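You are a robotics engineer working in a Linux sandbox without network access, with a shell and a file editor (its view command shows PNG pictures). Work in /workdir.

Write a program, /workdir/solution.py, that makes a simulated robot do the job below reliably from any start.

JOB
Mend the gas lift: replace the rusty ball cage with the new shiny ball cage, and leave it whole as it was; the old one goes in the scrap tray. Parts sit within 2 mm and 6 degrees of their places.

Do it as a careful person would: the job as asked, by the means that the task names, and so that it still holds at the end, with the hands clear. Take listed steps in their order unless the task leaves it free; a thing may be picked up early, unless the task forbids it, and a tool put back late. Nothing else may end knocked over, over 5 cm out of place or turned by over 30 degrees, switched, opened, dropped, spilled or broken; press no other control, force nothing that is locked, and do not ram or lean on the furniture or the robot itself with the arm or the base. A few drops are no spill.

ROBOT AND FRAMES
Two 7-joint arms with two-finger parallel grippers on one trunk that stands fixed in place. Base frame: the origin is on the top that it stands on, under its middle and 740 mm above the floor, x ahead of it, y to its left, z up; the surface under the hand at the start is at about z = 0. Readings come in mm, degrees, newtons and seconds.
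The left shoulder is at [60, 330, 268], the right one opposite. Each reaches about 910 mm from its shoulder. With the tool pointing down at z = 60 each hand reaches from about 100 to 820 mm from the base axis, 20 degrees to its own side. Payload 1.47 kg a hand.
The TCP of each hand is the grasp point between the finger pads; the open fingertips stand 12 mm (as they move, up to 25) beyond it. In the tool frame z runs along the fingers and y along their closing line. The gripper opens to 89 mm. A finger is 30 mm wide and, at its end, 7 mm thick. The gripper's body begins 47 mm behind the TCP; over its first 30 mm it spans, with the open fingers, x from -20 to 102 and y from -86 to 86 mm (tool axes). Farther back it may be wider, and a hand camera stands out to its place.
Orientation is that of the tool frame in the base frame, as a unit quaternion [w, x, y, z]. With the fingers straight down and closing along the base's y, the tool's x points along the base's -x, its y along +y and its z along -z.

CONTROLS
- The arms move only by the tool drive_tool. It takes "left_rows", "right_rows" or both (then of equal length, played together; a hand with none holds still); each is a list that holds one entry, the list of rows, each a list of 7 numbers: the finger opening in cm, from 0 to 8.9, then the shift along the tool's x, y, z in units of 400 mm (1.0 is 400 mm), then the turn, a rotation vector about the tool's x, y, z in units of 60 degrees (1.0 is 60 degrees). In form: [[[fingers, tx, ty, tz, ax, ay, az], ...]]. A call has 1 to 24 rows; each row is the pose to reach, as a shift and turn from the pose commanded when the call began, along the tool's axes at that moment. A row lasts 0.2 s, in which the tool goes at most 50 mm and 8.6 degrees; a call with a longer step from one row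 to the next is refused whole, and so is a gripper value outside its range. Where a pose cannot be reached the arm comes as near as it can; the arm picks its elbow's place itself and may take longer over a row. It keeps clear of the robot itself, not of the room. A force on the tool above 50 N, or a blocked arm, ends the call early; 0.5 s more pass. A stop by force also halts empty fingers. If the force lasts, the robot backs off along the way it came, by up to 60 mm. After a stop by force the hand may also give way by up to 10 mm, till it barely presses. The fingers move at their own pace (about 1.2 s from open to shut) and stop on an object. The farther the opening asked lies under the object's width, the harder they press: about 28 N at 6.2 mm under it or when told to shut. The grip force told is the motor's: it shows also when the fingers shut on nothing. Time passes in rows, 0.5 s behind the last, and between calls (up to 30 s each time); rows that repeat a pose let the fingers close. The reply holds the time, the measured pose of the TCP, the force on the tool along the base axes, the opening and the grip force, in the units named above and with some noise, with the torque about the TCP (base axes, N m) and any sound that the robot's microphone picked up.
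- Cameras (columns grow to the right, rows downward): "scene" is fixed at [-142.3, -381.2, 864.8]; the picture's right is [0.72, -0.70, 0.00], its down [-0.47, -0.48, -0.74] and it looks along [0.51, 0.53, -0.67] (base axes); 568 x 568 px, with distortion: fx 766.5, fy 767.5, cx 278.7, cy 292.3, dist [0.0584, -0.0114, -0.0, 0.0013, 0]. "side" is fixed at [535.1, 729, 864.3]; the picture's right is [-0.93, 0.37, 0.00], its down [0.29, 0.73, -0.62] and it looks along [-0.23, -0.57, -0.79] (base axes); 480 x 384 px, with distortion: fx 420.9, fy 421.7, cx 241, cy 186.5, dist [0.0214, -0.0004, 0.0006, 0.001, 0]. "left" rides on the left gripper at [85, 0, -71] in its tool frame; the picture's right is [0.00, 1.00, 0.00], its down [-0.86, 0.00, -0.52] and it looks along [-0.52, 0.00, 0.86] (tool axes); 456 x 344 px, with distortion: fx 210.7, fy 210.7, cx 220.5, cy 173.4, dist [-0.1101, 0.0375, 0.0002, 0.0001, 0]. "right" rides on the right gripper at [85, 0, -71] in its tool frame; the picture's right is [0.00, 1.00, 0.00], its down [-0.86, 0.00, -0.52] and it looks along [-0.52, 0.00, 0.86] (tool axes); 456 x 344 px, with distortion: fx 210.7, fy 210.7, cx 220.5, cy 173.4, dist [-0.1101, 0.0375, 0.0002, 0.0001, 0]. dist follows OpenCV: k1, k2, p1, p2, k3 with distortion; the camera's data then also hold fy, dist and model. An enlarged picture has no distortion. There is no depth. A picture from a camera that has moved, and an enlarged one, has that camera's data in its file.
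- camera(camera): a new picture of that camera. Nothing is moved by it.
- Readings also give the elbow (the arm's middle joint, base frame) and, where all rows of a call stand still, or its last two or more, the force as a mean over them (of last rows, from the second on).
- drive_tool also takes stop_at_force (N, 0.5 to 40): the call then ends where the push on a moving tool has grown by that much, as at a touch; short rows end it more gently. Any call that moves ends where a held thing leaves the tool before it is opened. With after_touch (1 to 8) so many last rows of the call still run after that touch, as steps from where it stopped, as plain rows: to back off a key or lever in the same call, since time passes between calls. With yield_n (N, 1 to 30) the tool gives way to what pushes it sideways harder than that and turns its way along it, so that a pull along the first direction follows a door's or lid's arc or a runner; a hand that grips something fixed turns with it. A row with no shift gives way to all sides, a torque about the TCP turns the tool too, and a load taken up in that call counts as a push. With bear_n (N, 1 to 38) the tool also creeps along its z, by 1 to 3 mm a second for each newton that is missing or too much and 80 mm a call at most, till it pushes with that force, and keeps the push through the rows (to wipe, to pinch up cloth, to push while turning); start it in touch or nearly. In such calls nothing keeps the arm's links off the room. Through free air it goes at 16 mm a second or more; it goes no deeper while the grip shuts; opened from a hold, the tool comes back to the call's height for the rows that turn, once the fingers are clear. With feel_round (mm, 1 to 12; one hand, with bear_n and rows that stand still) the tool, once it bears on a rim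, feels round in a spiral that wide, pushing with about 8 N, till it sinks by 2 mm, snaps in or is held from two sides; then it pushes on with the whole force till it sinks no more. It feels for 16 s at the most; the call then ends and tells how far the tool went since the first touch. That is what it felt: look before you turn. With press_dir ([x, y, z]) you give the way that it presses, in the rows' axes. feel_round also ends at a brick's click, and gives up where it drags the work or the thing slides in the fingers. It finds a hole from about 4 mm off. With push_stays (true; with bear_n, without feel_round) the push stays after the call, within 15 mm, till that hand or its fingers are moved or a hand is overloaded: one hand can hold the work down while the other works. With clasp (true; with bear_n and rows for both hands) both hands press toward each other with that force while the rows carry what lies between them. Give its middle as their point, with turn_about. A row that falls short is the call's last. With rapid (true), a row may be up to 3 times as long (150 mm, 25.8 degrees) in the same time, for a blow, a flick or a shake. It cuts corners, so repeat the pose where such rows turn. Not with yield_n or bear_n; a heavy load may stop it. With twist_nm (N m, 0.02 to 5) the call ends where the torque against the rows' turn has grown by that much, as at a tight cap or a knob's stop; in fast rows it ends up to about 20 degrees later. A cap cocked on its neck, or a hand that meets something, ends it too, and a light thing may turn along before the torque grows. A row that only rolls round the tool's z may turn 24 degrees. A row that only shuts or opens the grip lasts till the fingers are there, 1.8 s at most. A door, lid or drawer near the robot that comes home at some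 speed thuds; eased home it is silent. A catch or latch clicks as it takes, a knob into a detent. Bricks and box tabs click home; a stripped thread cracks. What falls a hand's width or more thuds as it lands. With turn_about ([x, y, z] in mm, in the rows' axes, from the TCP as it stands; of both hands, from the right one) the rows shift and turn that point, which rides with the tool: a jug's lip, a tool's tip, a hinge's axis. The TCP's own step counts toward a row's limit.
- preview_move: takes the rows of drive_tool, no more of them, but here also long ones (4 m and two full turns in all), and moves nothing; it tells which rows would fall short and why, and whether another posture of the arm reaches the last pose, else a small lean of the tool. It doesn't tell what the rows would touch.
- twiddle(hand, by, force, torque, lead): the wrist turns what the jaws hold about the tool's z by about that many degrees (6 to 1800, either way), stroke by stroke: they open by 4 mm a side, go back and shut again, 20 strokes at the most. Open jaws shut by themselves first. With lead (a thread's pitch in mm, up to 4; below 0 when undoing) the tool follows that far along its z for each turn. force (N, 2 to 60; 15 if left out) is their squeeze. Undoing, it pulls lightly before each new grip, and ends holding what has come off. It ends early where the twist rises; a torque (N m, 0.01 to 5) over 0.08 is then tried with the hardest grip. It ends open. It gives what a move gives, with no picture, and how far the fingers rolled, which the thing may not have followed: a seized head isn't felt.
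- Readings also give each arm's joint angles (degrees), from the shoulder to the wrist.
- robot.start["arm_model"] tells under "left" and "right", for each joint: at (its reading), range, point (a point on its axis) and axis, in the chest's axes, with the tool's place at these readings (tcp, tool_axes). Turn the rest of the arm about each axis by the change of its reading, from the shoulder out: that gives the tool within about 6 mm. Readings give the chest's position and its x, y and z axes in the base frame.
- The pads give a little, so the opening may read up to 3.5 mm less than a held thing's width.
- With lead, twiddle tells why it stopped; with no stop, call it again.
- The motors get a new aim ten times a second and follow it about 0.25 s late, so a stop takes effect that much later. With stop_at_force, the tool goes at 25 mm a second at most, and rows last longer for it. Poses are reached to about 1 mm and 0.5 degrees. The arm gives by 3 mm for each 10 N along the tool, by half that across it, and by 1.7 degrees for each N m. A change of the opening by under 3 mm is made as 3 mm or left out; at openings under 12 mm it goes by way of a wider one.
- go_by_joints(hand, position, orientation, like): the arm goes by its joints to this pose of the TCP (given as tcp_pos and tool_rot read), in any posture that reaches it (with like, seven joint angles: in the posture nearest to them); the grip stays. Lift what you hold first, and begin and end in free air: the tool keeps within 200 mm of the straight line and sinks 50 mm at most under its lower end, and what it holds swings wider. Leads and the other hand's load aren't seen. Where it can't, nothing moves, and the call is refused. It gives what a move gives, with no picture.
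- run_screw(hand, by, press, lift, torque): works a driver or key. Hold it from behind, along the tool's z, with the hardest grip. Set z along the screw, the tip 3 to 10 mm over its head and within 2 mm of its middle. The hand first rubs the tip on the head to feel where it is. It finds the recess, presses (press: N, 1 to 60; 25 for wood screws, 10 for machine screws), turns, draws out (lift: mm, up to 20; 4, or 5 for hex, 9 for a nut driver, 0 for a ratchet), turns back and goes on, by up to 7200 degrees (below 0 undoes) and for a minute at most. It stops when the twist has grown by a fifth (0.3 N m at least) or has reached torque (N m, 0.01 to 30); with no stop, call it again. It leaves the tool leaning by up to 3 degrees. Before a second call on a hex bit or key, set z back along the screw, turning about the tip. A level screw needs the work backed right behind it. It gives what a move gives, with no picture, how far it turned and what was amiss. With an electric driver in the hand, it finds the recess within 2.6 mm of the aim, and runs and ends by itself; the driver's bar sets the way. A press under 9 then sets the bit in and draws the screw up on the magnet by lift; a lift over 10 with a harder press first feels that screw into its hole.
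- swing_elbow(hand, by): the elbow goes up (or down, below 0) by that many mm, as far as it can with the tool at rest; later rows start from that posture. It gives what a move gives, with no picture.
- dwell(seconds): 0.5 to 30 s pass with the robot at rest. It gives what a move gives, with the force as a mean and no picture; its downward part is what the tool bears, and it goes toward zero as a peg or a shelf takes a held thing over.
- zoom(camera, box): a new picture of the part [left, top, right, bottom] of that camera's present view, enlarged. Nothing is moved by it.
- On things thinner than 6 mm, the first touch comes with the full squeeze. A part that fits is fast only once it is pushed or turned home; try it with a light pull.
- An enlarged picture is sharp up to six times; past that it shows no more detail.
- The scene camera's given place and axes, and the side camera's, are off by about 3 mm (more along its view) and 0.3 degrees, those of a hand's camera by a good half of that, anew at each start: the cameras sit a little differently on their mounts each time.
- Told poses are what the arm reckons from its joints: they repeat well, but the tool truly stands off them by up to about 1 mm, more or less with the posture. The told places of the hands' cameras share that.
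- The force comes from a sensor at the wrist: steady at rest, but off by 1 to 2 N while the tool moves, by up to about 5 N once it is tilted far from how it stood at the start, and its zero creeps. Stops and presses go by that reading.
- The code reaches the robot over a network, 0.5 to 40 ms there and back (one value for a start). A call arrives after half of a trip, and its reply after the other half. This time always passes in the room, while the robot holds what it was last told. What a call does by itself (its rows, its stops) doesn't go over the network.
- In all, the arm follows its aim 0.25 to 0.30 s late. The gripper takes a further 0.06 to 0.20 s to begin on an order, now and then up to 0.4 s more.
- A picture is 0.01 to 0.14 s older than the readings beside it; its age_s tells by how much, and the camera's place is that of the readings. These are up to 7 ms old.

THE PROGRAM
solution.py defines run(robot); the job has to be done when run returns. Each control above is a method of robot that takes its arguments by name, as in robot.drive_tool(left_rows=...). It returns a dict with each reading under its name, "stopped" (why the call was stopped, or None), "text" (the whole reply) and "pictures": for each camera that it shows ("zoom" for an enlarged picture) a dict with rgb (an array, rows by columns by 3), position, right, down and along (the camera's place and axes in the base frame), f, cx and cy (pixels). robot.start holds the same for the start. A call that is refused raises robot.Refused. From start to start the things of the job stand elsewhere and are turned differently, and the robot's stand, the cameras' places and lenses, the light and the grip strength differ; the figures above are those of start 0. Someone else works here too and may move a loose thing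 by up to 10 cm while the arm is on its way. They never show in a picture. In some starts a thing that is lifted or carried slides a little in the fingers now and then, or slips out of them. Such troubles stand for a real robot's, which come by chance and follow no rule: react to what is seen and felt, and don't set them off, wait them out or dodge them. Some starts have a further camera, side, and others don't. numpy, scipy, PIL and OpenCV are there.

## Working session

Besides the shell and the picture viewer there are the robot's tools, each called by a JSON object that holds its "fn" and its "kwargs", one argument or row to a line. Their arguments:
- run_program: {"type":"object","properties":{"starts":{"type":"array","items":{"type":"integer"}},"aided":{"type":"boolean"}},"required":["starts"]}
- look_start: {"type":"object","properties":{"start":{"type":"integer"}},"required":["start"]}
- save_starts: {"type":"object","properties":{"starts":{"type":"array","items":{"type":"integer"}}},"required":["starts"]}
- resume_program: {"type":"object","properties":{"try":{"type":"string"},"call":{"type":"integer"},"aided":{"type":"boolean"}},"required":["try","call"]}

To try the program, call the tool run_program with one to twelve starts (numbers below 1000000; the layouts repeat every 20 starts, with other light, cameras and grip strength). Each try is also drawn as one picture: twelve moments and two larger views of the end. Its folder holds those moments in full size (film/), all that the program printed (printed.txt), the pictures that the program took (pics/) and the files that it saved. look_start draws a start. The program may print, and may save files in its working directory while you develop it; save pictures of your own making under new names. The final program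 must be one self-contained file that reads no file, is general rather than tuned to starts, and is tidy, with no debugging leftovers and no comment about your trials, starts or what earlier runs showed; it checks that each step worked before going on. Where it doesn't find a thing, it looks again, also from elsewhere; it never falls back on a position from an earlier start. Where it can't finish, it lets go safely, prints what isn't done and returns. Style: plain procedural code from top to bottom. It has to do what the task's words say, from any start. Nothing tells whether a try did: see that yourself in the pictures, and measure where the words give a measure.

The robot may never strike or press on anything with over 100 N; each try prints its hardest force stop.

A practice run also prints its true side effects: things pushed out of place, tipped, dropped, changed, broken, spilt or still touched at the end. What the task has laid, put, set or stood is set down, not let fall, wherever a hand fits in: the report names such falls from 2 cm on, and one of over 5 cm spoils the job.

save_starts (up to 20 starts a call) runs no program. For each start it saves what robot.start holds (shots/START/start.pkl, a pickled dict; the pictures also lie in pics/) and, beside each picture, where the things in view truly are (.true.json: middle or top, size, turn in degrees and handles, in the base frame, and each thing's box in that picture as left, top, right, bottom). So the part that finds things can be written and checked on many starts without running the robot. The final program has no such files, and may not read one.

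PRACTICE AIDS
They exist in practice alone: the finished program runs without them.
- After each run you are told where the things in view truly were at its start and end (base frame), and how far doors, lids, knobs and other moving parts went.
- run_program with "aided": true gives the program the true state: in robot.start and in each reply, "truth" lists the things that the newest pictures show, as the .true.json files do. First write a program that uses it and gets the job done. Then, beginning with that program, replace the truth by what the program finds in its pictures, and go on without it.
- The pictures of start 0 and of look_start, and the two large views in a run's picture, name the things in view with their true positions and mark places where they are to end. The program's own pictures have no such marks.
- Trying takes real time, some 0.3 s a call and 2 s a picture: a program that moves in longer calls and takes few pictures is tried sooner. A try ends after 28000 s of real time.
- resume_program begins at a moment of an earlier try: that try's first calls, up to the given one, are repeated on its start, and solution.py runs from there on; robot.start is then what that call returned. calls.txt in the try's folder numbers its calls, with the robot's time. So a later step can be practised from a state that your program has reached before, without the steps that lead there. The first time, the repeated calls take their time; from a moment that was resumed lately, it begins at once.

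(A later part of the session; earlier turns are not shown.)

```bash
cd /workdir; ls; ls runs | tail; wc -l src/*.py dev/*.py; cat dev/build.sh dev/lg.sh
```

```text
__pycache__
dev
pics
runs
shots
solution.py
src
start0
009_start10
009_start15
009_start4
010_start5
011_start15
011_start4
011_start5
012_start0
012_start15
012_start4
  266 src/10_core.py
  281 src/20_see.py
  333 src/30_job.py
   29 dev/c1.py
   12 dev/d1.py
   26 dev/e1.py
   63 dev/e2.py
   30 dev/e3.py
   23 dev/e4.py
   78 dev/e5.py
   55 dev/hooks.py
   97 dev/lib.py
   15 dev/off.py
   10 dev/s1.py
   10 dev/sheet.py
   11 dev/sheet2.py
   15 dev/t1.py
   50 dev/vis0.py
 1404 total
#!/bin/bash
cd /workdir
if [ "$1" = final ]; then cat src/*.py | grep -v '# DEV' > solution.py
else cat src/*.py $1 dev/hooks.py > solution.py; fi
python -m py_compile solution.py && wc -l solution.py
#!/bin/bash
# lg.sh RUN [pattern]
grep -E "${2:-.}" /workdir/runs/$1/log.txt | sed 's/mend>//; s/bring>//; s/ J=\[[^]]*\]//; s/>drive//; s/stopped in row [0-9]* (right hand): //; s/the force on the tool changed.*/force/; s/axis=\[0. 0. 1.\] //' | cut -c1-${3:-170}
```

```bash
cd /workdir; cat src/10_core.py
```

```text
"""Mend the gas lift: swap the rusty ball cage for the shiny one.

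The right hand takes off the cap, the tube (the end washer rides on it) and the upper
race, lays the rusty cage in the scrap tray, threads on the shiny cage and builds the
lift up again. Every part is measured with the hand camera before it is gripped, in the
fingers, and after it is set down. Lengths are in mm, angles in degrees.
"""
from types import SimpleNamespace

import cv2
import numpy as np
from numpy.linalg import norm
from scipy import ndimage, optimize
from scipy.spatial.transform import Rotation

UP = np.array([0.0, 0.0, 1.0])
SHOULDER = np.array([60.0, -330.0])

# The map of the table: the size of a cell and the place of every cell.
CELL = 2.0
GRID = np.stack(np.meshgrid(np.arange(0, 800, CELL), np.arange(-660, 520, CELL), indexing="ij"), axis=-1)

# Ranges of hue, saturation and value.
COLOURS = {
    "green": [(68, 190), (0.06, 0.45), (0.15, 1)],
    "red": [(-20, 11), (0.42, 1), (0.15, 1)],
    "orange": [(12, 28), (0.45, 1), (0.4, 1)],
    "rust": [(8, 30), (0.22, 0.7), (0.1, 0.62)],
    "wood": [(24, 48), (0.28, 1), (0.3, 1)],
    "brass": [(34, 62), (0.45, 1), (0.25, 1)],
    "pale": [(-60, 300), (0, 0.2), (0.38, 1)],
    "dark": [(-60, 300), (0, 0.55), (0, 0.38)],
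}


def round_part(name, radius, height, colour, face, seat, depth, edges):
    """Describe a part. Its place is the middle of its top, its axis points out of the top.

    face: the radii between which the top shows its colour; seat: the height of the top
    over the top of the mounted tube; depth: how far the fingertips reach below the top;
    edges: the circles that it shows, as radius, distance below the top and half the arc.
    """
    return SimpleNamespace(name=name, radius=radius, height=height, colour=colour, face=face,
                           seat=seat, depth=depth, edges=edges)


CAGE_EDGES = [(11.8, 0, 180), (4.47, 0, 180), (11.8, 3.75, 65)]
RACE_EDGES = [(13.03, 0, 180), (4.47, 0, 180), (13.03, 2.6, 65)]
CAP = round_part("cap", 10, 18, "red", (5, 8), 22.2, 16, [(8.5, 0, 180), (10, 1.5, 180), (10, 18, 65)])
WASHER = round_part("end washer", 17, 3, "pale", (11, 16), 3, 6, [(17, 0, 180), (4.47, 0, 180), (17, 3, 65)])
TUBE = round_part("tube", 25, 125, "dark", (20, 24), 0, 30, [(25, 0, 180), (25, 125, 65)])
RACE = round_part("upper race", 13, 2.5, "pale", (6, 12), -4, 6.3, RACE_EDGES)
RUSTY = round_part("rusty cage", 11.8, 4.9, "rust", (5.5, 11), -7.6, 8, CAGE_EDGES)
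SHINY = round_part("shiny cage", 11.8, 4.9, "brass", (10.6, 11.4), -7.6, 8, CAGE_EDGES)
LOWER_RACE = round_part("lower race", 13, 2.5, "pale", (6, 12), -12.5, 6.3, RACE_EDGES)
PARTS = (CAP, WASHER, TUBE, RACE, RUSTY, SHINY, LOWER_RACE)
HEAD = round_part("top of the lift", 25, 0, "pale", (12, 16), 3, 0,
                  [(17, 0, 120), (17, 3, 65), (25, 3, 140), (10, -17.7, 180)])
ROD_TIP = 19.3          # over the top of the mounted tube
LIFT_HEIGHT = 169.8     # the top of the mounted tube over the table
SPARE_HEIGHT = 27.0     # the top of the new cage on its peg

st = SimpleNamespace()


class Failed(Exception):
    """The job cannot go on."""


    """The step that is under way has to be made anew."""


# ---------------------------------------------------------------- moving the hand

def turn(axis, degrees):
    return Rotation.from_euler(axis, degrees, degrees=True).as_matrix()


def down(yaw, pitch=0.0):
    """The tool pointing down; a pitch turns the camera toward looking straight down."""
    return turn("z", yaw) @ turn("y", pitch) @ np.diag([-1.0, 1.0, -1.0])


def yaw_of(rot):
    return np.degrees(np.arctan2(-rot[0, 1], rot[1, 1]))


def bearing(point):
    """The direction of a point from the right shoulder; the wrist turns up to about this yaw."""
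    x, y = np.asarray(point[:2]) - SHOULDER
    return np.degrees(np.arctan2(y, x))


def fingertip(opening):
    """How far the fingertips stand beyond the TCP."""
    return np.interp(opening, [0, 10, 24, 34, 44, 50, 60, 70, 89],
                     [24.5, 25.1, 25.3, 24.9, 24, 23.1, 21.2, 18.9, 12.6])


def tool_pose():
    w, x, y, z = st.reading["right_tool_rot"]
    return np.array(st.reading["right_tcp_pos"]), Rotation.from_quat([x, y, z, w]).as_matrix()


def go_by_joints(hand, point, rot, like):
    x, y, z, w = Rotation.from_matrix(rot).as_quat().tolist()
    st.reading = st.robot.go_by_joints(hand=hand, position=point, orientation=[w, x, y, z], like=like)
    st.aim, st.rot = tool_pose()


def row_to(point, rot):
    """The shift and turn from the commanded pose to another, in a row's units."""
    shift = st.rot.T @ (point - st.aim)
    spin = Rotation.from_matrix(st.rot.T @ rot).as_rotvec(degrees=True)
    return np.r_[shift / 400, spin / 60]


def reachable(point, rot):
    rows = [[st.opening / 10, *row_to(p, rot).tolist()] for p in (np.r_[point[:2], max(point[2], 200)], point)]
    return "every row is in reach" in st.robot.preview_move(right_rows=[rows])["text"]


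def holds(part):
    gap = st.reading["right_finger_gap"]
    return -4 < gap - 2 * part.radius < 2.5 and st.reading["right_gripper_force"] > 8


def drive(steps, **how):
    """Play rows of shifts and turns; True if they were cut short."""
    rows = [[st.opening / 10, *map(float, step)] for step in steps]
    st.reading = st.robot.drive_tool(right_rows=[rows], **how)
    st.heard += st.reading["text"].partition("heard")[2]
    cut_short = bool(st.reading["stopped"]) or "out of reach" in st.reading["text"]
    if cut_short or "bear_n" in how:
        st.aim, st.rot = tool_pose()
    else:
        st.aim = st.aim + st.rot @ steps[-1][:3] * 400
        st.rot = st.rot @ Rotation.from_rotvec(steps[-1][3:] * 60, degrees=True).as_matrix()
    if st.held and not holds(st.held):
        raise Again(f"the {st.held.name} slipped out of the fingers")
    return cut_short


def move(point, rot=None, step=30.0, **how):
    """Go to a pose on a straight line; True if something stopped the hand."""
    rot = st.rot if rot is None else rot
    while True:
        row = row_to(point, rot)
        count = int(max(norm(row[:3]) * 400 / step, norm(row[3:]) * 60 / 8)) + 1
        if drive([row * min(1, (i + 1) / count) for i in range(min(count + 1, 24))], **how):
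            return True
        if count < 24:
            return False


def move_z(z, **how):
    return move(np.r_[st.aim[:2], z], **how)


def trim(point, tolerance):
    """Take out what the arm falls short of a point by."""
    for _ in range(2):
        short = point - tool_pose()[0]
        short *= np.abs(short) > tolerance
        if short.any():
            move(st.aim + 0.7 * short)


def lower(z, force=3.0, soft=6.0):
    """Go down to a height, the last stretch slowly; True if the hand met something."""
    if st.aim[2] > z + soft + 2 and move_z(z + soft, step=5, stop_at_force=force + 2):
        return True
    return move_z(z, step=1.2, stop_at_force=force)


def set_fingers(opening):
    st.opening = opening
    drive([np.zeros(6)])


# ---------------------------------------------------------------- keeping clear

def hand_points(opening):
    """Points on the underside of the gripper, the camera and the wrist, in the tool frame."""
    half, tip = opening / 2, fingertip(opening)
    points = [(x, side * (half + out), z) for x in (-15, -5, 5, 15) for side in (-1, 1)
              for out, z in ((0, tip), (8, tip), (16, tip - 14), (30, tip - 32), (44, -47))]
    points += [(x, y, -47) for x in (-20, 0, 20, 40) for y in range(-60, 61, 15)]
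    points += [(x, y, -47) for x in range(50, 103, 13) for y in (-20, 0, 20)]
    points += [(x, y, z) for x in (-65, -40, 40) for y in (-45, 0, 45) for z in (-90, -130)]
    points += [(x, y, z) for x in (-65, 0, 65) for y in (-65, 0, 65) for z in (-200, -280)]
    return np.array(points, float)


def body_points(part, place, axis):
    """Points all over a part."""
    rim = part.radius * radials(np.array([0.3, 0.7, 0.1]), axis, np.arange(0, 360, 30))
    along = np.linspace(0, part.height, int(part.height / 10) + 2)[:, None, None] * axis
    return (place + np.vstack([rim, np.zeros(3)]) - along).reshape(-1, 3)


def cell_of(points):
    index = np.rint((np.asarray(points)[..., :2] - GRID[0, 0]) / CELL).astype(int)
    return tuple(np.clip(index[..., k], 0, GRID.shape[k] - 1) for k in range(2))


def heights(without=()):
    """The height of whatever stands on each cell of the table."""
    height = st.fixed.copy()
    if st.tray:
        inside = tray_margin(GRID)
        height[inside > -3] = 27
        height[inside > 10] = 4
    for part in PARTS:
        if part.place is not None and part not in without:
            points = body_points(part, part.place, part.axis)
            under = np.zeros(height.shape, np.uint8)
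            cv2.fillConvexPoly(under, cv2.convexHull(np.column_stack(cell_of(points)[::-1]).astype(np.int32)), 1)
            height = np.maximum(height, under * points[:, 2].max())
    return height


def overlaps(height, points):
    """How deep each point lies in what stands on the table."""
    return height[cell_of(points)] - points[:, 2]


def carried_points():
    """The hand as it is now, with what it holds, in the tool frame."""
    points = hand_points(st.reading["right_finger_gap"])
    return np.vstack([points, body_points(st.held, st.hang, st.hang_axis)]) if st.held else points


def fly(point, rot):
    """Go to a pose over everything that stands in between."""
    if abs(yaw_of(rot) - yaw_of(st.rot)) > 150:
        fly(np.r_[(st.aim + point)[:2] / 2, max(st.aim[2], 250)], down((yaw_of(rot) + yaw_of(st.rot)) / 2))
    if norm(point[:2] - st.aim[:2]) > 8 or norm(row_to(point, rot)[3:]) > 0.1:
        height, points = ndimage.maximum_filter(heights(), 9), carried_points()
        spin = Rotation.from_matrix(st.rot.T @ rot).as_rotvec()
        cruise = 0
        for share in np.linspace(0, 1, 60):
            between = st.rot @ Rotation.from_rotvec(share * spin).as_matrix()
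            ground = (st.aim + share * (point - st.aim)) * (1, 1, 0)
            cruise = max(cruise, overlaps(height, ground + points @ between.T).max() + 8)
        if cruise > 450:
            raise Again("the way is barred")
        if st.aim[2] < cruise:
            move_z(cruise)
        if point[2] < cruise:
            move(np.r_[point[:2], cruise], rot)
    move(point, rot)
    if norm(tool_pose()[0] - point) > 6:
        raise Again("the hand does not get to its place")


def best_pose(poses, opening, height, allowed=40.0):
    """Of poses in order of preference, the one within reach where the hand has most room."""
    points, costs = hand_points(opening), {}
    for n, (point, rot) in enumerate(poses):
        deep = np.maximum(overlaps(height, point + points @ rot.T) - 3, 0)
        deep *= height[cell_of(point + points @ rot.T)] > 5
        if deep.max() <= allowed and -179 < yaw_of(rot) < bearing(point) - 8:
            costs[n] = deep.sum()
    return next((poses[n] for n in sorted(costs, key=costs.get)[:40] if reachable(*poses[n])), None)
```

```bash
cd /workdir; cat src/20_see.py
```

```text
# ---------------------------------------------------------------- seeing

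def project(pic, points):
    seen = (points - pic["position"]) @ np.array([pic["right"], pic["down"], pic["along"]]).T
    xy = seen[..., :2] / np.maximum(seen[..., 2:], 1)
    if "dist" in pic:
        r2 = (xy ** 2).sum(-1, keepdims=True)
        xy = xy * (1 + pic["dist"][0] * r2 + pic["dist"][1] * r2 ** 2)
    return xy * pic["f"] + [pic["cx"], pic["cy"]]


def sample(image, pixels):
    pixels = np.clip(pixels, -1e4, 1e4).astype(np.float32)
    return cv2.remap(image, pixels, None, cv2.INTER_LINEAR)


def look(point=None, width=0.0):
    """A picture of the hand camera: all of its view, or a patch so wide round a point."""
    tcp, rot = tool_pose()
    if point is None:
        pic = st.robot.camera(camera="right")["pictures"]["right"]
    else:
        view = dict(st.lens, position=tcp + rot @ st.lens["position"])
        view.update({axis: rot @ st.lens[axis] for axis in ("right", "down", "along")})
        size = np.array(view["rgb"].shape[1::-1])
        half = size / 2 * np.clip(width * view["f"] / norm(point - view["position"]) / size[1], 1 / 6, 1)
        middle = np.clip(project(view, point), half, size - half)
        box = np.rint(np.r_[middle - half, middle + half]).astype(int).tolist()
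        pic = st.robot.zoom(camera="right", box=box)["pictures"]["zoom"]
    return dict(pic, position=pic["position"] + rot @ st.bias)


def shows(pic, points, colour):
    """Which points of a 2-D array of points have a colour in a picture."""
    rgb = sample(pic["rgb"], project(pic, points)).astype(np.float32) / 255
    hsv = cv2.cvtColor(np.minimum(rgb * st.balance, 1).astype(np.float32), cv2.COLOR_RGB2HSV)
    hsv[..., 0] = (hsv[..., 0] + 60) % 360 - 60
    inside = {name: ((hsv >= np.array(COLOURS[name])[:, 0]) & (hsv <= np.array(COLOURS[name])[:, 1])).all(-1)
              for name in (colour, "green")}
    return inside[colour] & rgb.any(-1) & ~(inside["green"] & (colour == "pale"))


def level(z):
    return np.dstack([GRID, np.full(GRID.shape[:2], float(z))])


def ring_share(mask, inner, outer):
    """For every cell, the share of a mask in a ring around it."""
    span = np.arange(-np.ceil(outer / CELL), np.ceil(outer / CELL) + 1) * CELL
    distance = np.hypot(span[:, None], span)
    ring = ((distance >= inner) & (distance <= outer)).astype(np.float32)
    return cv2.filter2D(mask.astype(np.float32), -1, ring / ring.sum(), borderType=cv2.BORDER_CONSTANT)


def peaks(score, least, z):
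    """The places where a score over the table peaks, best first."""
    found, score = [], score.copy()
    while score.max() > least and len(found) < 6:
        xy = GRID[np.unravel_index(score.argmax(), score.shape)]
        found.append(np.r_[xy, z])
        score[norm(GRID - xy, axis=-1) < 25] = 0
    return found


def radials(view, axis, degrees):
    """Directions square to an axis, counted from the side that faces the camera."""
    near = view - axis * (view @ axis)
    near = near / norm(near)
    angle = np.radians(degrees)[:, None]
    return np.cos(angle) * near + np.sin(angle) * np.cross(axis, near)


def outline(part, view, axis):
    """Points on the edges that a part shows, with the direction of the edge at each."""
    points, tangents = [], []
    for radius, below, arc in part.edges:
        out = radials(view, axis, np.linspace(-arc, arc, arc // 3, endpoint=False))
        points.append(radius * out - below * axis)
        tangents.append(np.cross(axis, out))
    aside = norm(np.cross(view, axis))
    if part.height > 10 and aside > 2 * part.radius:
        flank = np.degrees(np.arccos(part.radius / aside))
        for out in radials(view, axis, np.array([-flank, flank])):
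            points.append(part.radius * out - np.outer(np.linspace(0.2, 0.9, 15), part.height * axis))
            tangents.append(np.tile(axis, (15, 1)))
    return np.vstack(points), np.vstack(tangents)


def gradients(pic, blur):
    root = np.sqrt(pic["rgb"].astype(np.float32) + 10)
    gx, gy = (blur * ndimage.gaussian_filter(root, (blur, blur, 0), order) for order in ((0, 1, 0), (1, 0, 0)))
    return np.dstack([(gx * gx).sum(2), (gx * gy).sum(2), (gy * gy).sum(2)])


def contrast(pic, field, part, places, axis):
    """The contrast across and along each outline point, for a part at each of the places."""
    middle = places.mean(0)
    points, tangents = outline(part, pic["position"] - middle, axis)
    u, v = (project(pic, middle + points + 0.1 * tangents) - project(pic, middle + points)).T
    xx, xy, yy = np.moveaxis(sample(field, project(pic, places[:, None] + points)), -1, 0)
    across = np.maximum(xx * v * v - 2 * xy * u * v + yy * u * u, 0) / (u * u + v * v + 1e-12)
    return np.sqrt(across), np.sqrt(np.maximum(xx + yy - across, 0))


def fit(pic, part, guess, reach, axes=(UP,), rises=(0,), tilts=(), level_known=False):
    """Lay a part's outline on the edges in a picture and tell how well it matches.

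    The part is sought up to reach beside the guess, turned about its middle to each of
    the axes and brought nearer the camera by each of the rises in height. Then its place
    is refined, and its turn about the directions in tilts.
    """
    view = pic["position"] - guess
    pixel = norm(view) / pic["f"]
    stride = max(0.4, 2 * pixel, reach / 20)
    span = np.arange(-reach, reach + stride / 2, stride)
    beside = np.array([(x, y, 0) for x in span for y in span])
    field = gradients(pic, max(2, 0.7 * stride / pixel))
    best = -1
    for trial in axes:
        for rise in rises:
            places = guess + beside + view * rise / view[2] + (trial - axes[0]) * part.height / 2
            scores = np.sqrt(contrast(pic, field, part, places, trial)[0]).mean(1)
            if scores.max() > best:
                best, start, start_axis = scores.max(), places[scores.argmax()], trial

    def pose(p):
        spin = sum((angle * about for angle, about in zip(p[3:], tilts)), np.zeros(3))
        axis = Rotation.from_rotvec(spin / max(part.radius / 2, part.height / 2)).apply(start_axis)
        return start + (p[0], p[1], 0) + (0 if level_known else 3 * p[2] * view / norm(view)), axis

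    def misfit(p):
        place, axis = pose(p)
        return -np.sqrt(contrast(pic, field, part, place[None], axis)[0]).mean()

    p = np.zeros(3 + len(tilts))
    for blur in (max(2, 0.5 * stride / pixel), 1.2):
        field = gradients(pic, blur)
        simplex = np.vstack([p, p + 0.3 * np.eye(len(p))])
        p = optimize.minimize(misfit, p, method="Nelder-Mead",
                              options=dict(initial_simplex=simplex, xatol=0.02, fatol=1e-4, maxfev=300)).x
    place, axis = pose(p)
    across, along = contrast(pic, field, part, place[None], axis)
    grain = np.sqrt(np.median(field[..., 0] + field[..., 2]))
    sharp = np.sum((across > 2 * along) & (across > 2 * grain)) / max(np.count_nonzero(across), 0.6 * across.size)
    face = place + np.linspace(*part.face, 3)[:, None, None] * radials(view, axis, np.arange(0, 360, 6))
    coloured = shows(pic, face, part.colour).mean()
    note(pic, part, guess, place, axis, sharp, coloured)  # DEV
    return SimpleNamespace(place=place, axis=axis, sharp=sharp, good=sharp > 0.58 and coloured > 0.35)


# ---------------------------------------------------------------- the lie of the table

def surveys():
    """Pictures straight down on the table from one place after another."""
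    for x, y in ((300, -100), (300, 130), (520, -300), (520, -60), (420, 150), (400, -450)):
        point = np.array([min(x, st.far - 200), y, 370.0])
        rot = down(min(0, bearing(point) - 25), 25)
        if reachable(point, rot):
            fly(point, rot)
            yield look()


def white_balance(pic):
    """Gains that give the table its own colour in this light."""
    pixels = pic["rgb"][:190, 100:380].reshape(-1, 3) + 1.0
    greenness = pixels[:, 1] / pixels[:, [0, 2]].max(1)
    table = np.median(pixels[greenness > np.percentile(greenness, 50)], axis=0)
    log('   balance', table)  # DEV
    return np.array([0.92, 1, 0.86]) * table[1] / table


def find_tray(pic):
    """The tray's middle and the turn of its long side, if the picture shows all of it."""
    labels, count = ndimage.label(ndimage.binary_opening(shows(pic, level(22), "orange"), iterations=2))
    if count:
        cells = GRID[labels == 1 + np.bincount(labels[labels > 0] - 1).argmax()]
        middle, size, angle = cv2.minAreaRect(cells.astype(np.float32))
        log('   tray', np.round(middle), np.round(size), round(angle))  # DEV
        if np.allclose(sorted(size), (110, 140), atol=18):
            return SimpleNamespace(middle=np.array(middle), yaw=angle + 90 * (size[0] < size[1]))
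    return None


def tray_margin(points):
    """How far inside the tray's outer edge the points lie."""
    local = (points[..., :2] - st.tray.middle) @ turn("z", st.tray.yaw)[:2, :2]
    return np.min((70, 55) - np.abs(local), axis=-1)


def find_lift(pic):
    """The top of the tube, known by the red cap on the white washer on the black tube."""
    top = LIFT_HEIGHT + HEAD.seat
    score = (ring_share(shows(pic, level(top + 15), "red"), 0, 8)
             * ring_share(shows(pic, level(top), "pale"), 11, 16)
             * ring_share(~shows(pic, level(top), "pale"), 19, 24))
    log('   lift score', score.max())  # DEV
    for guess in peaks(score, 0.08, top)[:3]:
        found = fit(look(guess, 90), HEAD, guess, 12, level_known=True)
        if found.good:
            return found.place - HEAD.seat * UP
    return None


def find_spare(pic):
    """Where the new cage should be: over the middle of its small wooden block."""
    wood = ndimage.binary_closing(shows(pic, level(12), "wood"), iterations=6)
    score = ring_share(wood, 0, 27) - 3 * ring_share(wood, 42, 52)
    log('   block score', score.max(), peaks(score, 0.5, SPARE_HEIGHT))  # DEV
    return next(iter(peaks(score, 0.5, SPARE_HEIGHT)), None)


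def map_table(views):
    """The heights of what stays put: bare table, low things, the leaflet, the lift, the wall."""
    bare = np.any([shows(pic, level(0), "green") for pic in views], axis=0)
    bare = ndimage.binary_closing(ndimage.binary_opening(bare), iterations=2) | (tray_margin(GRID) > -15)
    height = np.where(bare, 0.0, 34.0)
    paper = np.any([shows(pic, level(0), "pale") for pic in views], axis=0) & ~bare
    paper &= (GRID[..., 0] > 160) & (GRID[..., 0] < st.far - 30)
    labels, count = ndimage.label(ndimage.binary_opening(paper, iterations=2))
    sheets = [labels == n for n in range(1, count + 1) if np.sum(labels == n) * CELL ** 2 > 2500]
    sheets = [s for s in sheets if norm(GRID[s] - st.lift[:2], axis=-1).min() < 300]
    if sheets:
        hull = cv2.convexHull(np.argwhere(np.any(sheets, axis=0))[:, ::-1].astype(np.int32))
        leaflet = cv2.fillConvexPoly(np.zeros(bare.shape, np.uint8), hull, 1)
        height = np.maximum(height, np.minimum(1.8 * CELL * np.cumsum(leaflet, axis=0), 270))
    from_lift = norm(GRID - st.lift[:2], axis=-1)
    height[from_lift < 70] = np.maximum(height[from_lift < 70], 12)
    height[from_lift < 42] = 46
    height[from_lift < 28] = LIFT_HEIGHT + CAP.seat
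    height[GRID[..., 0] > st.far] = 1000
    return height


def explore():
    """Find the lift, the new cage and the tray, and map the table."""
    views = []
    for pic in surveys():
        if not views:
            st.balance = white_balance(pic)
        views.append(pic)
        table_rows = shows(pic, level(0), "green").sum(1) * CELL > 100
        st.far = max(st.far, GRID[table_rows, 0, 0].max(initial=0))
        st.lift = find_lift(pic) if st.lift is None else st.lift
        SHINY.place = find_spare(pic) if SHINY.place is None else SHINY.place
        st.tray = st.tray or find_tray(pic)
        if len(views) > 2 and st.tray and st.lift is not None and SHINY.place is not None:
            break
    if st.lift is None or not st.tray:
        raise Failed("the lift or the scrap tray was not found")
    st.fixed = map_table(views)
    log('   far', st.far); dump('map', st.fixed)  # DEV


def seat(part):
    return st.lift + part.seat * UP


def measure_lift():
    """Get the lift's axis from close by, and its height by a touch on the tube's top.

    The touch also tells how far the hand camera is off along the tool.
    """
    st.yaw = min(0, bearing(st.lift) - 30)
    set_fingers(40)
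    fly(seat(HEAD) + 65 * UP, down(st.yaw))
    found = fit(look(seat(HEAD), 70), HEAD, seat(HEAD), 8)
    if not found.good:
        raise Failed("the top of the lift does not look as it should")
    head = found.place
    move(head + 35 * UP)
    if not lower(head[2] - HEAD.seat + fingertip(40) - 9, soft=16):
        raise Failed("the fingers did not meet the top of the tube")
    st.lift = np.r_[head[:2], tool_pose()[0][2] - fingertip(40)]
    st.bias[2] = head[2] - seat(HEAD)[2]
    st.table = st.lift[2] - LIFT_HEIGHT
    log('   CAL', st.lift, st.bias)  # DEV
    move_z(st.aim[2] + 40)
    for part in (CAP, TUBE, RACE, RUSTY, LOWER_RACE):
        part.place = seat(part)
```

```bash
cd /workdir; cat src/30_job.py; cat dev/hooks.py
```

```text
# ---------------------------------------------------------------- finding parts

def on_rod(place):
    return norm(place[:2] - st.lift[:2]) < 8


def yaws_near(yaw):
    return sorted(np.arange(yaw - 345, yaw + 180, 15), key=lambda trial: abs(trial - yaw))


def grip_point(part, place):
    return place + (fingertip(2 * part.radius) - part.depth) * UP


def room_for(part, place):
    """The map without a part and what it lies on."""
    height = heights(without=(part, CAP) if part.height < 10 else (part,))
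    around = norm(GRID - place[:2], axis=-1) < 26
    height[around] = np.minimum(height[around], place[2] - part.height)
    return height


def grip_turn(part, place, yaw):
    """The hand's orientation, near a yaw, in which it fits round a part standing at a place."""
    if on_rod(place):
        return down(st.yaw)
    poses = [(grip_point(part, place), down(trial)) for trial in yaws_near(yaw) if trial > -179]
    pose = best_pose(poses, 2 * part.radius + 10, room_for(part, place))
    if pose is None:
        raise Again(f"the hand cannot get at the place of the {part.name}")
    return pose[1]


def inspect(part, guess, reach=5.0, rises=(0,)):
    """Hover over a place and measure the part there; None if it is not there."""
    for _ in range(3):
        rot = grip_turn(part, guess, st.yaw)
        point = guess + (50 + 2 * reach + max(rises) + 12 * bool(st.held)) * UP
        point[2] += max(0, overlaps(heights(), point + carried_points() @ rot.T).max() + 8)
        fly(point, rot)
        found = fit(look(guess, 2 * (part.radius + reach) + 15 + max(rises)), part, guess, reach, rises=rises)
        if not found.good or (norm(found.place - guess) < 4 and reach <= 5):
            break
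        guess, reach, rises = found.place, 4.0, (0,)
    return found.place if found.good else None


def sightings(pic, part):
    """Places in a picture from above that may hold a part."""
    plane = level(min(part.height, 20))
    new = ~shows(pic, plane, "green") & (heights() == 0)
    score = np.max([ring_share(mask, 0, part.radius) - ring_share(mask, part.radius + 6, part.radius + 14)
                    for mask in (new, shows(pic, plane, part.colour))], axis=0)
    score[st.fixed > 100] = 0
    guesses = []
    for guess in peaks(score, 0.3, part.height):
        found = fit(look(guess, 2 * part.radius + 50), part, guess, 12, rises=(0, 15, 30))
        taken = any(other.place is not None and norm(other.place - found.place) < 12 and other.radius == part.radius
                    for other in PARTS)
        if found.sharp > 0.55 and not taken:
            guesses.append(found)
    return [found.place for found in sorted(guesses, key=lambda found: -found.sharp)]


def search(part):
    """Look the whole table over for a part."""
    for pic in surveys():
        for guess in sightings(pic, part):
            place = inspect(part, guess, 12, rises=(-12, -6, 0, 6, 12))
            if place is not None:
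                return place
    st.robot.camera(camera='scene')  # DEV
    raise Failed(f"the {part.name} was not found")


def locate(part, reach=5.0):
    """Find a part: where it was left, else anywhere on the table."""
    guess, part.place = part.place, None
    if guess is not None:
        part.place = inspect(part, guess, reach)
    if part.place is None:
        part.place = search(part)


# ---------------------------------------------------------------- taking parts

def take(part):
    """Grip the part under the hand and lift it clear."""
    place, rot = part.place.copy(), down(yaw_of(st.rot))
    point = grip_point(part, place)
    if on_rod(place) and part.radius < RACE.radius and abs(place[2] - seat(SHINY)[2]) < 2:
        point[2] = seat(part)[2] + fingertip(2 * part.radius) - 2.7
    set_fingers(2 * part.radius + (6 if part is WASHER else 10))
    move(np.r_[point[:2], place[2] + 31], rot)
    if not lower(point[2]):
        trim(point, (1, 1, 0.45))
    elif tool_pose()[0][2] > place[2] + fingertip(st.opening) - 1:
        raise Again(f"the fingers met something above the {part.name}")
    elif part.height < 4:
        move_z(st.aim[2] - 1)
    set_fingers(0)
    if not holds(part):
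        raise Again(f"the fingers missed the {part.name}")
    tcp, rot = tool_pose()
    st.held, st.hang, st.hang_axis = part, rot.T @ (place - tcp), rot.T @ part.axis
    part.place = None
    part.spin -= yaw_of(rot)
    rise = st.lift[2] + ROD_TIP + 10 + part.height - place[2] if on_rod(place) else 20
    if move_z(st.aim[2] + min(rise, 30), step=5, stop_at_force=35 if part is CAP else 15):
        raise Again(f"the {part.name} does not come free")
    if rise > 30:
        move_z(st.aim[2] + rise - 30, step=15)


def held_place():
    tcp, rot = tool_pose()
    return tcp + rot @ st.hang


def check_hold():
    """Measure how the part sits in the fingers."""
    part, (tcp, rot) = st.held, tool_pose()
    guess, axis = held_place(), rot @ st.hang_axis
    pic = look(guess - axis * part.height / 4, 2 * part.radius + 20 + 0.7 * part.height)
    found = fit(pic, part, guess, 5, axes=[axis], rises=(-5, 0, 5), tilts=[rot[:, 1]])
    if found.good:
        log('   hang', part.name, st.hang, '->', rot.T @ (found.place - tcp), 'axis', rot.T @ found.axis)  # DEV
        st.hang, st.hang_axis = rot.T @ (found.place - tcp), rot.T @ found.axis
        if not st.bias[1]:
            st.bias[1], st.hang[1] = -st.hang[1], 0
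            st.lift = st.lift + st.bias[1] * rot[:, 1]
    return found.good


def let_go():
    """Open the fingers and draw the hand straight up; the part stays where it is or falls."""
    part, st.held = st.held, None
    width = st.reading["right_finger_gap"]
    if part:
        part.place, part.axis, width = held_place(), UP, 2 * part.radius
        part.spin += yaw_of(st.rot)
        if on_rod(part.place):
            part.place = seat(part)
    set_fingers(min(width + 10, 89))
    move_z(max(st.aim[2] + 40, st.lift[2] + ROD_TIP + 40 if on_rod(st.aim) else 0), step=20)


# ---------------------------------------------------------------- putting parts

def set_down(part, ground):
    """Stand the held part on the surface at a point, by touch."""
    place = ground + part.height * UP
    rot = grip_turn(part, place, -part.spin if part is TUBE else st.yaw)
    fly(place + 25 * UP - rot @ st.hang, rot)
    check_hold()
    move(place + 12 * UP - rot @ st.hang)
    if not lower(st.aim[2] - 20, soft=13):
        raise Again(f"the {part.name} found nothing to stand on")
    let_go()
    part.place[2] = place[2]


def parking_spot(part):
    """Bare table near the lift where a part is in nobody's way."""
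    height = heights()
    room = ndimage.distance_transform_edt(height == 0) * CELL
    good = (room > part.radius + 22) & (norm(GRID - SHOULDER, axis=-1) > 290) & (GRID[..., 0] > 150)
    for other in [st.tray.middle] + [p.place[:2] for p in PARTS if p.place is not None]:
        good &= norm((GRID - other) / ((150, 115) if part is TUBE else (90, 90)), axis=-1) > 1
    spots = GRID[::5, ::5][good[::5, ::5]]
    spots = spots[np.argsort(norm(spots - st.lift[:2], axis=1))]
    poses = [(grip_point(part, np.r_[spot, part.height]), down(st.yaw)) for spot in spots]
    pose = best_pose(poses, 2 * part.radius + 10, ndimage.maximum_filter(height, 11), allowed=0)
    if pose is None:
        raise Failed(f"there is no room for the {part.name}")
    return np.r_[pose[0][:2], st.table]


def park(part):
    set_down(part, parking_spot(part))


def park_on_cap(part):
    """A thin part is easier to take up again from the top of the cap."""
    top = inspect(CAP, CAP.place)
    set_down(part, parking_spot(part) if top is None else top)


def check_left_behind(part, below):
    """See that the part below has stayed on the rod; if not, put both back."""
    if on_rod(st.aim) and below.place is not None:
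        move_z(st.aim[2] + 15)
        if not fit(look(seat(below), 45), below, seat(below), 2).good:
            below.place = None
            thread(part)
            raise Again(f"the {below.name} came up with the {part.name}")


def park_race(part):
    check_left_behind(part, RUSTY)
    park_on_cap(part)


def scrap(part):
    """Lay the held part in the middle of the tray."""
    LOWER_RACE.place = seat(LOWER_RACE)
    check_left_behind(part, LOWER_RACE)
    for _ in range(4):
        middle = np.r_[st.tray.middle, st.table + 4]
        rot = grip_turn(part, middle + part.height * UP, st.yaw)
        fly(middle + 150 * UP, rot)
        st.tray = find_tray(look()) or next(filter(None, map(find_tray, surveys())), None)
        if not st.tray:
            raise Failed("the scrap tray is gone")
        if norm(st.tray.middle - middle[:2]) < 15:
            break
    set_down(part, np.r_[st.tray.middle, middle[2]])


def check_tube():
    """The tube goes on only with its label turned as it was and the washer over its hole."""
    top = held_place() + WASHER.seat * UP
    washer = fit(look(top, 70), WASHER, top, 10)
    astray = washer.good and norm((washer.place - top)[:2]) > 1.4
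    log('   washer off', washer.place - top, 'spin', TUBE.spin + st.yaw)  # DEV
    if astray or abs(TUBE.spin + st.yaw) > 5:
        park(TUBE)
        if astray:
            WASHER.place = TUBE.place + WASHER.seat * UP
            locate(WASHER, 12)
            bring(WASHER, park_on_cap)
        raise Again("the tube or its washer sat wrongly in the hand")


def thread(part):
    """Bring the held part down over the rod to its seat."""
    rot = down(st.yaw)
    entry = st.lift + (ROD_TIP + part.height) * UP
    fly(entry + 10 * UP - rot @ st.hang, rot)
    check_hold()
    if part is TUBE:
        check_tube()
    point = entry + 3 * UP - rot @ st.hang
    move(point, rot)
    trim(point, (0.7, 0.7, 2))
    goal = (seat(part) - rot @ st.hang)[2]
    rest = max(goal, seat(LOWER_RACE)[2] + fingertip(2 * part.radius))
    stalls = 0
    while lower(goal - 2, force=6, soft=8) and st.aim[2] > rest + 2:
        stalls += 1
        if stalls % 3 == 0:
            drive([np.zeros(6)] * 3, bear_n=8, feel_round=3)
        if stalls > 8:
            move_z(point[2] + 8, step=8)
            park(part)
            raise Again(f"the {part.name} does not go on the rod")
    if part is CAP:
        push_home()
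    let_go()


def push_home():
    """Press the cap until it snaps on."""
    st.heard = ""
    for _ in range(10):
        move_z(st.aim[2] - 2, step=1)
        if "snap" in st.heard or st.reading["right_contact_force"][2] > 28:
            break
    log('   snapped', "snap" in st.heard)  # DEV
    move_z(tool_pose()[0][2], step=3)


# ---------------------------------------------------------------- the job

def lies_at(part, place):
    found = inspect(part, place)
    log('   PUT', part.name, place, found)  # DEV
    part.place = place if found is None else found
    return found is not None and abs(found[2] - place[2]) < 2.5


def bring(part, put):
    """Take a part from wherever it is, put it, and see that it is there."""
    for _ in range(8):
        try:
            locate(part)
            take(part)
            put(part)
            if lies_at(part, part.place):
                return
        except Again as trouble:
            print(f"Once more: {trouble}.")
            log('AGAIN', trouble)  # DEV
            let_go()
    raise Failed(f"the {part.name} could not be put in its place")


def mend():
    go_by_joints("left", [400, 480, 430], down(60), [-15, -15, -5, 100, 0, 95, -140])
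    go_by_joints("right", [300, -100, 370], down(0, 25), [35, -15, 0, 105, 0, 110, -145])
    explore()
    measure_lift()
    locate(SHINY, 14)
    bring(CAP, park)
    bring(TUBE, park)
    bring(RACE, park_race)
    bring(RUSTY, scrap)
    for part in (LOWER_RACE, SHINY, RACE, TUBE, WASHER, CAP):
        expected = part.place is None or on_rod(part.place)
        if not (expected and lies_at(part, seat(part))):
            bring(part, thread)
    next(surveys())


def run(robot):
    st.robot, st.reading = robot, robot.start
    st.aim, st.rot = tool_pose()
    lens = robot.start["pictures"]["right"]
    st.lens = dict(lens, position=st.rot.T @ (lens["position"] - st.aim))
    st.lens.update({axis: st.rot.T @ lens[axis] for axis in ("right", "down", "along")})
    st.opening, st.held, st.heard = 89.0, None, ""
    st.bias, st.balance = np.zeros(3), np.ones(3)
    st.lift, st.tray, st.far, st.fixed = None, None, 500.0, np.full(GRID.shape[:2], 270.0)
    for part in PARTS:
        part.place, part.axis, part.spin = None, UP, 0.0
    try:
        mend()
        print("Done.")
    except (Failed, Again, robot.Refused) as trouble:
        print("Not done:", trouble)
        log('FAILED', trouble)  # DEV

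# ---------------------------------------------------------------- dev hooks
import pickle as _pk, traceback as _tb, time as _time
from PIL import Image as _Im
np.set_printoptions(precision=2, suppress=True, linewidth=220)
_LOG = open('log.txt', 'w')
_N = [0]
def log(*a):
    print(*a, file=_LOG, flush=True)
def _stack():
    return '>'.join(f.name for f in _tb.extract_stack() if f.filename.endswith('solution.py') and not f.name.startswith('_') and f.name not in ('run', 'call', 'move', 'look', '<module>', '<lambda>', '<listcomp>'))
class _Proxy:
    def __init__(s, r): s._r = r; s.start = r.start; s.Refused = r.Refused; s.last = r.start; s.n = 0
    def __getattr__(s, name):
        fn = getattr(s._r, name)
        def call(**kw):
            try: r = fn(**kw)
            except s._r.Refused as e:
                log('REFUSED', name, str(e)[:300]); raise
            s.n += 1
            if 'right_tcp_pos' in r: s.last = r
            if name in ('camera', 'zoom'):
                _N[0] += 1
                p = r['pictures']['zoom' if name == 'zoom' else kw['camera']]
                nm = f'p{_N[0]:03d}'
                _Im.fromarray(p['rgb']).save(nm + '.png')
                _pk.dump({'pic': {k: v for k, v in p.items() if k != 'rgb'}, 'truth': r.get('truth'), 'bias': getattr(st, 'bias', None), 'last': {k: v for k, v in s.last.items() if k not in ('pictures', 'arm_model')}}, open(nm + '.pkl', 'wb'))
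                log(f'#{s.n}   pic {nm} {_stack()}')
            elif name == 'preview_move':
                if 'every row is in reach' not in r['text']: log(f'#{s.n}   preview', r['text'][:200].replace('\n', ' '))
            else:
                h = kw.get('hand') or ('left' if 'left_rows' in kw else 'right')
                w, x, y, z = r[h + '_tool_rot']
                e = Rotation.from_matrix(Rotation.from_quat([x, y, z, w]).as_matrix() @ np.diag([-1., 1, -1])).as_euler('ZYX', degrees=True)
                extra = ' | '.join(l[:160] for l in r['text'].split('\n') if l.strip() and not l.startswith(('left', 'right', 'chest', 'clock', 'head', 'stopped in')))
                log(f"#{s.n} [{r['clock']:.1f}] {_stack()} {h[0]} p={r[h+'_tcp_pos']} ypr={e.round(1)} F={r[h+'_contact_force']} g={r[h+'_finger_gap']}/{r[h+'_gripper_force']} J={np.round(r[h+'_joint angles']).astype(int)}" + (f" STOP {r['stopped'][:90]}" if r['stopped'] else '') + (' >> ' + extra if extra else ''))
            return r
        return call
_run = run
def run(robot):
    try: _run(_Proxy(robot))
    except Exception:
        log(_tb.format_exc()); print(_tb.format_exc()[-600:])
_M = [0]
def note(pic, part, guess, place, axis, sharp, coloured):
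    log(f'   FIT p{_N[0]:03d} {part.name} guess={guess} got={place} axis={axis} sharp={sharp:.2f} col={coloured:.2f}')
    im = np.ascontiguousarray(pic['rgb']).copy()
    pts = project(pic, place + outline(part, pic['position'] - place, axis)[0])
    for u, v in pts[::2]: cv2.circle(im, (int(round(u)), int(round(v))), 1, (0, 255, 255), -1)
    cv2.putText(im, f'{part.name} {sharp:.2f} {coloured:.2f}', (4, im.shape[0] - 6), 0, .5, (255, 255, 0), 1)
    _M[0] += 1
    _Im.fromarray(im).save(f'f{_N[0]:03d}.png')
    _pk.dump(dict(part=part.name, guess=guess, place=place, axis=axis, position=pic['position'], balance=st.balance), open(f'f{_N[0]:03d}.pkl', 'wb'))
def dump(name, a):
    _Im.fromarray(np.clip(np.sqrt(a / 270) * 255, 0, 255).astype(np.uint8)).save(name + '.png')
```

```bash
cd /workdir; dev/lg.sh 012_start15 . 260; ls runs/012_start15 runs/012_start15/film; cat runs/012_start15/printed.txt
```

```text
#1 [2.2] go_by_joints l p=[400.0, 480.0, 429.9] ypr=[59.9  0.1  0.2] F=[-0.4, -0.1, -0.1] g=88.8/0.0
#2 [3.4] go_by_joints r p=[299.3, -100.4, 370.7] ypr=[ 0.  24.8  0. ] F=[-0.3, -0.2, -0.3] g=88.8/0.0
#4 [4.4] explore>surveys>fly r p=[301.0, -99.7, 369.3] ypr=[ 0.  25.4  0. ] F=[-0.2, -0.1, -0.3] g=88.8/0.2
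#5   pic p001 explore>surveys
   balance [159. 166. 139.]
   lift score 0.30405396
#6   pic p002 explore>find_lift
   FIT p002 top of the lift guess=[176.  188.  172.8] got=[173.4  200.88 172.8 ] sharp=0.98 col=0.74
   block score 0.9878683 [array([104.,  68.,  27.])]
   tray [142. -78.] [130. 113.] 11
#8 [7.5] explore>surveys>fly r p=[300.1, 130.5, 369.3] ypr=[ 0.  25.4  0. ] F=[0.2, -0.2, -0.6] g=88.8/0.1
#9   pic p003 explore>surveys
#11 [11.4] explore>surveys>fly r p=[396.0, -300.1, 369.1] ypr=[-19.8  25.2  -0.1] F=[0.1, 0.1, -0.5] g=88.8/0.0
#12   pic p004 explore>surveys
   far 596.0
#13 [13.3] measure_lift>set_fingers r p=[396.0, -299.7, 369.1] ypr=[-19.7  25.1  -0. ] F=[0.0, 0.0, -0.5] g=40.5/0.0
#14 [17.7] measure_lift>fly r p=[184.9, 176.1, 244.4] ypr=[-1.   1.5  0.1] F=[0.1, 0.0, -0.1] g=40.5/0.0
FAILED the hand does not get to its place
runs/012_start15:
calls.txt
f002.pkl
f002.png
film
film.png
log.txt
map.png
p001.pkl
p001.png
p002.pkl
p002.png
p003.pkl
p003.png
p004.pkl
p004.png
pics
printed.txt
solution.py

runs/012_start15/film:
00_0s.png
01_0s.png
02_5s.png
03_5s.png
04_5s.png
05_11s.png
06_11s.png
07_18s.png
08_18s.png
09_18s.png
10_18s.png
11_18s.png
Not done: the hand does not get to its place
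```

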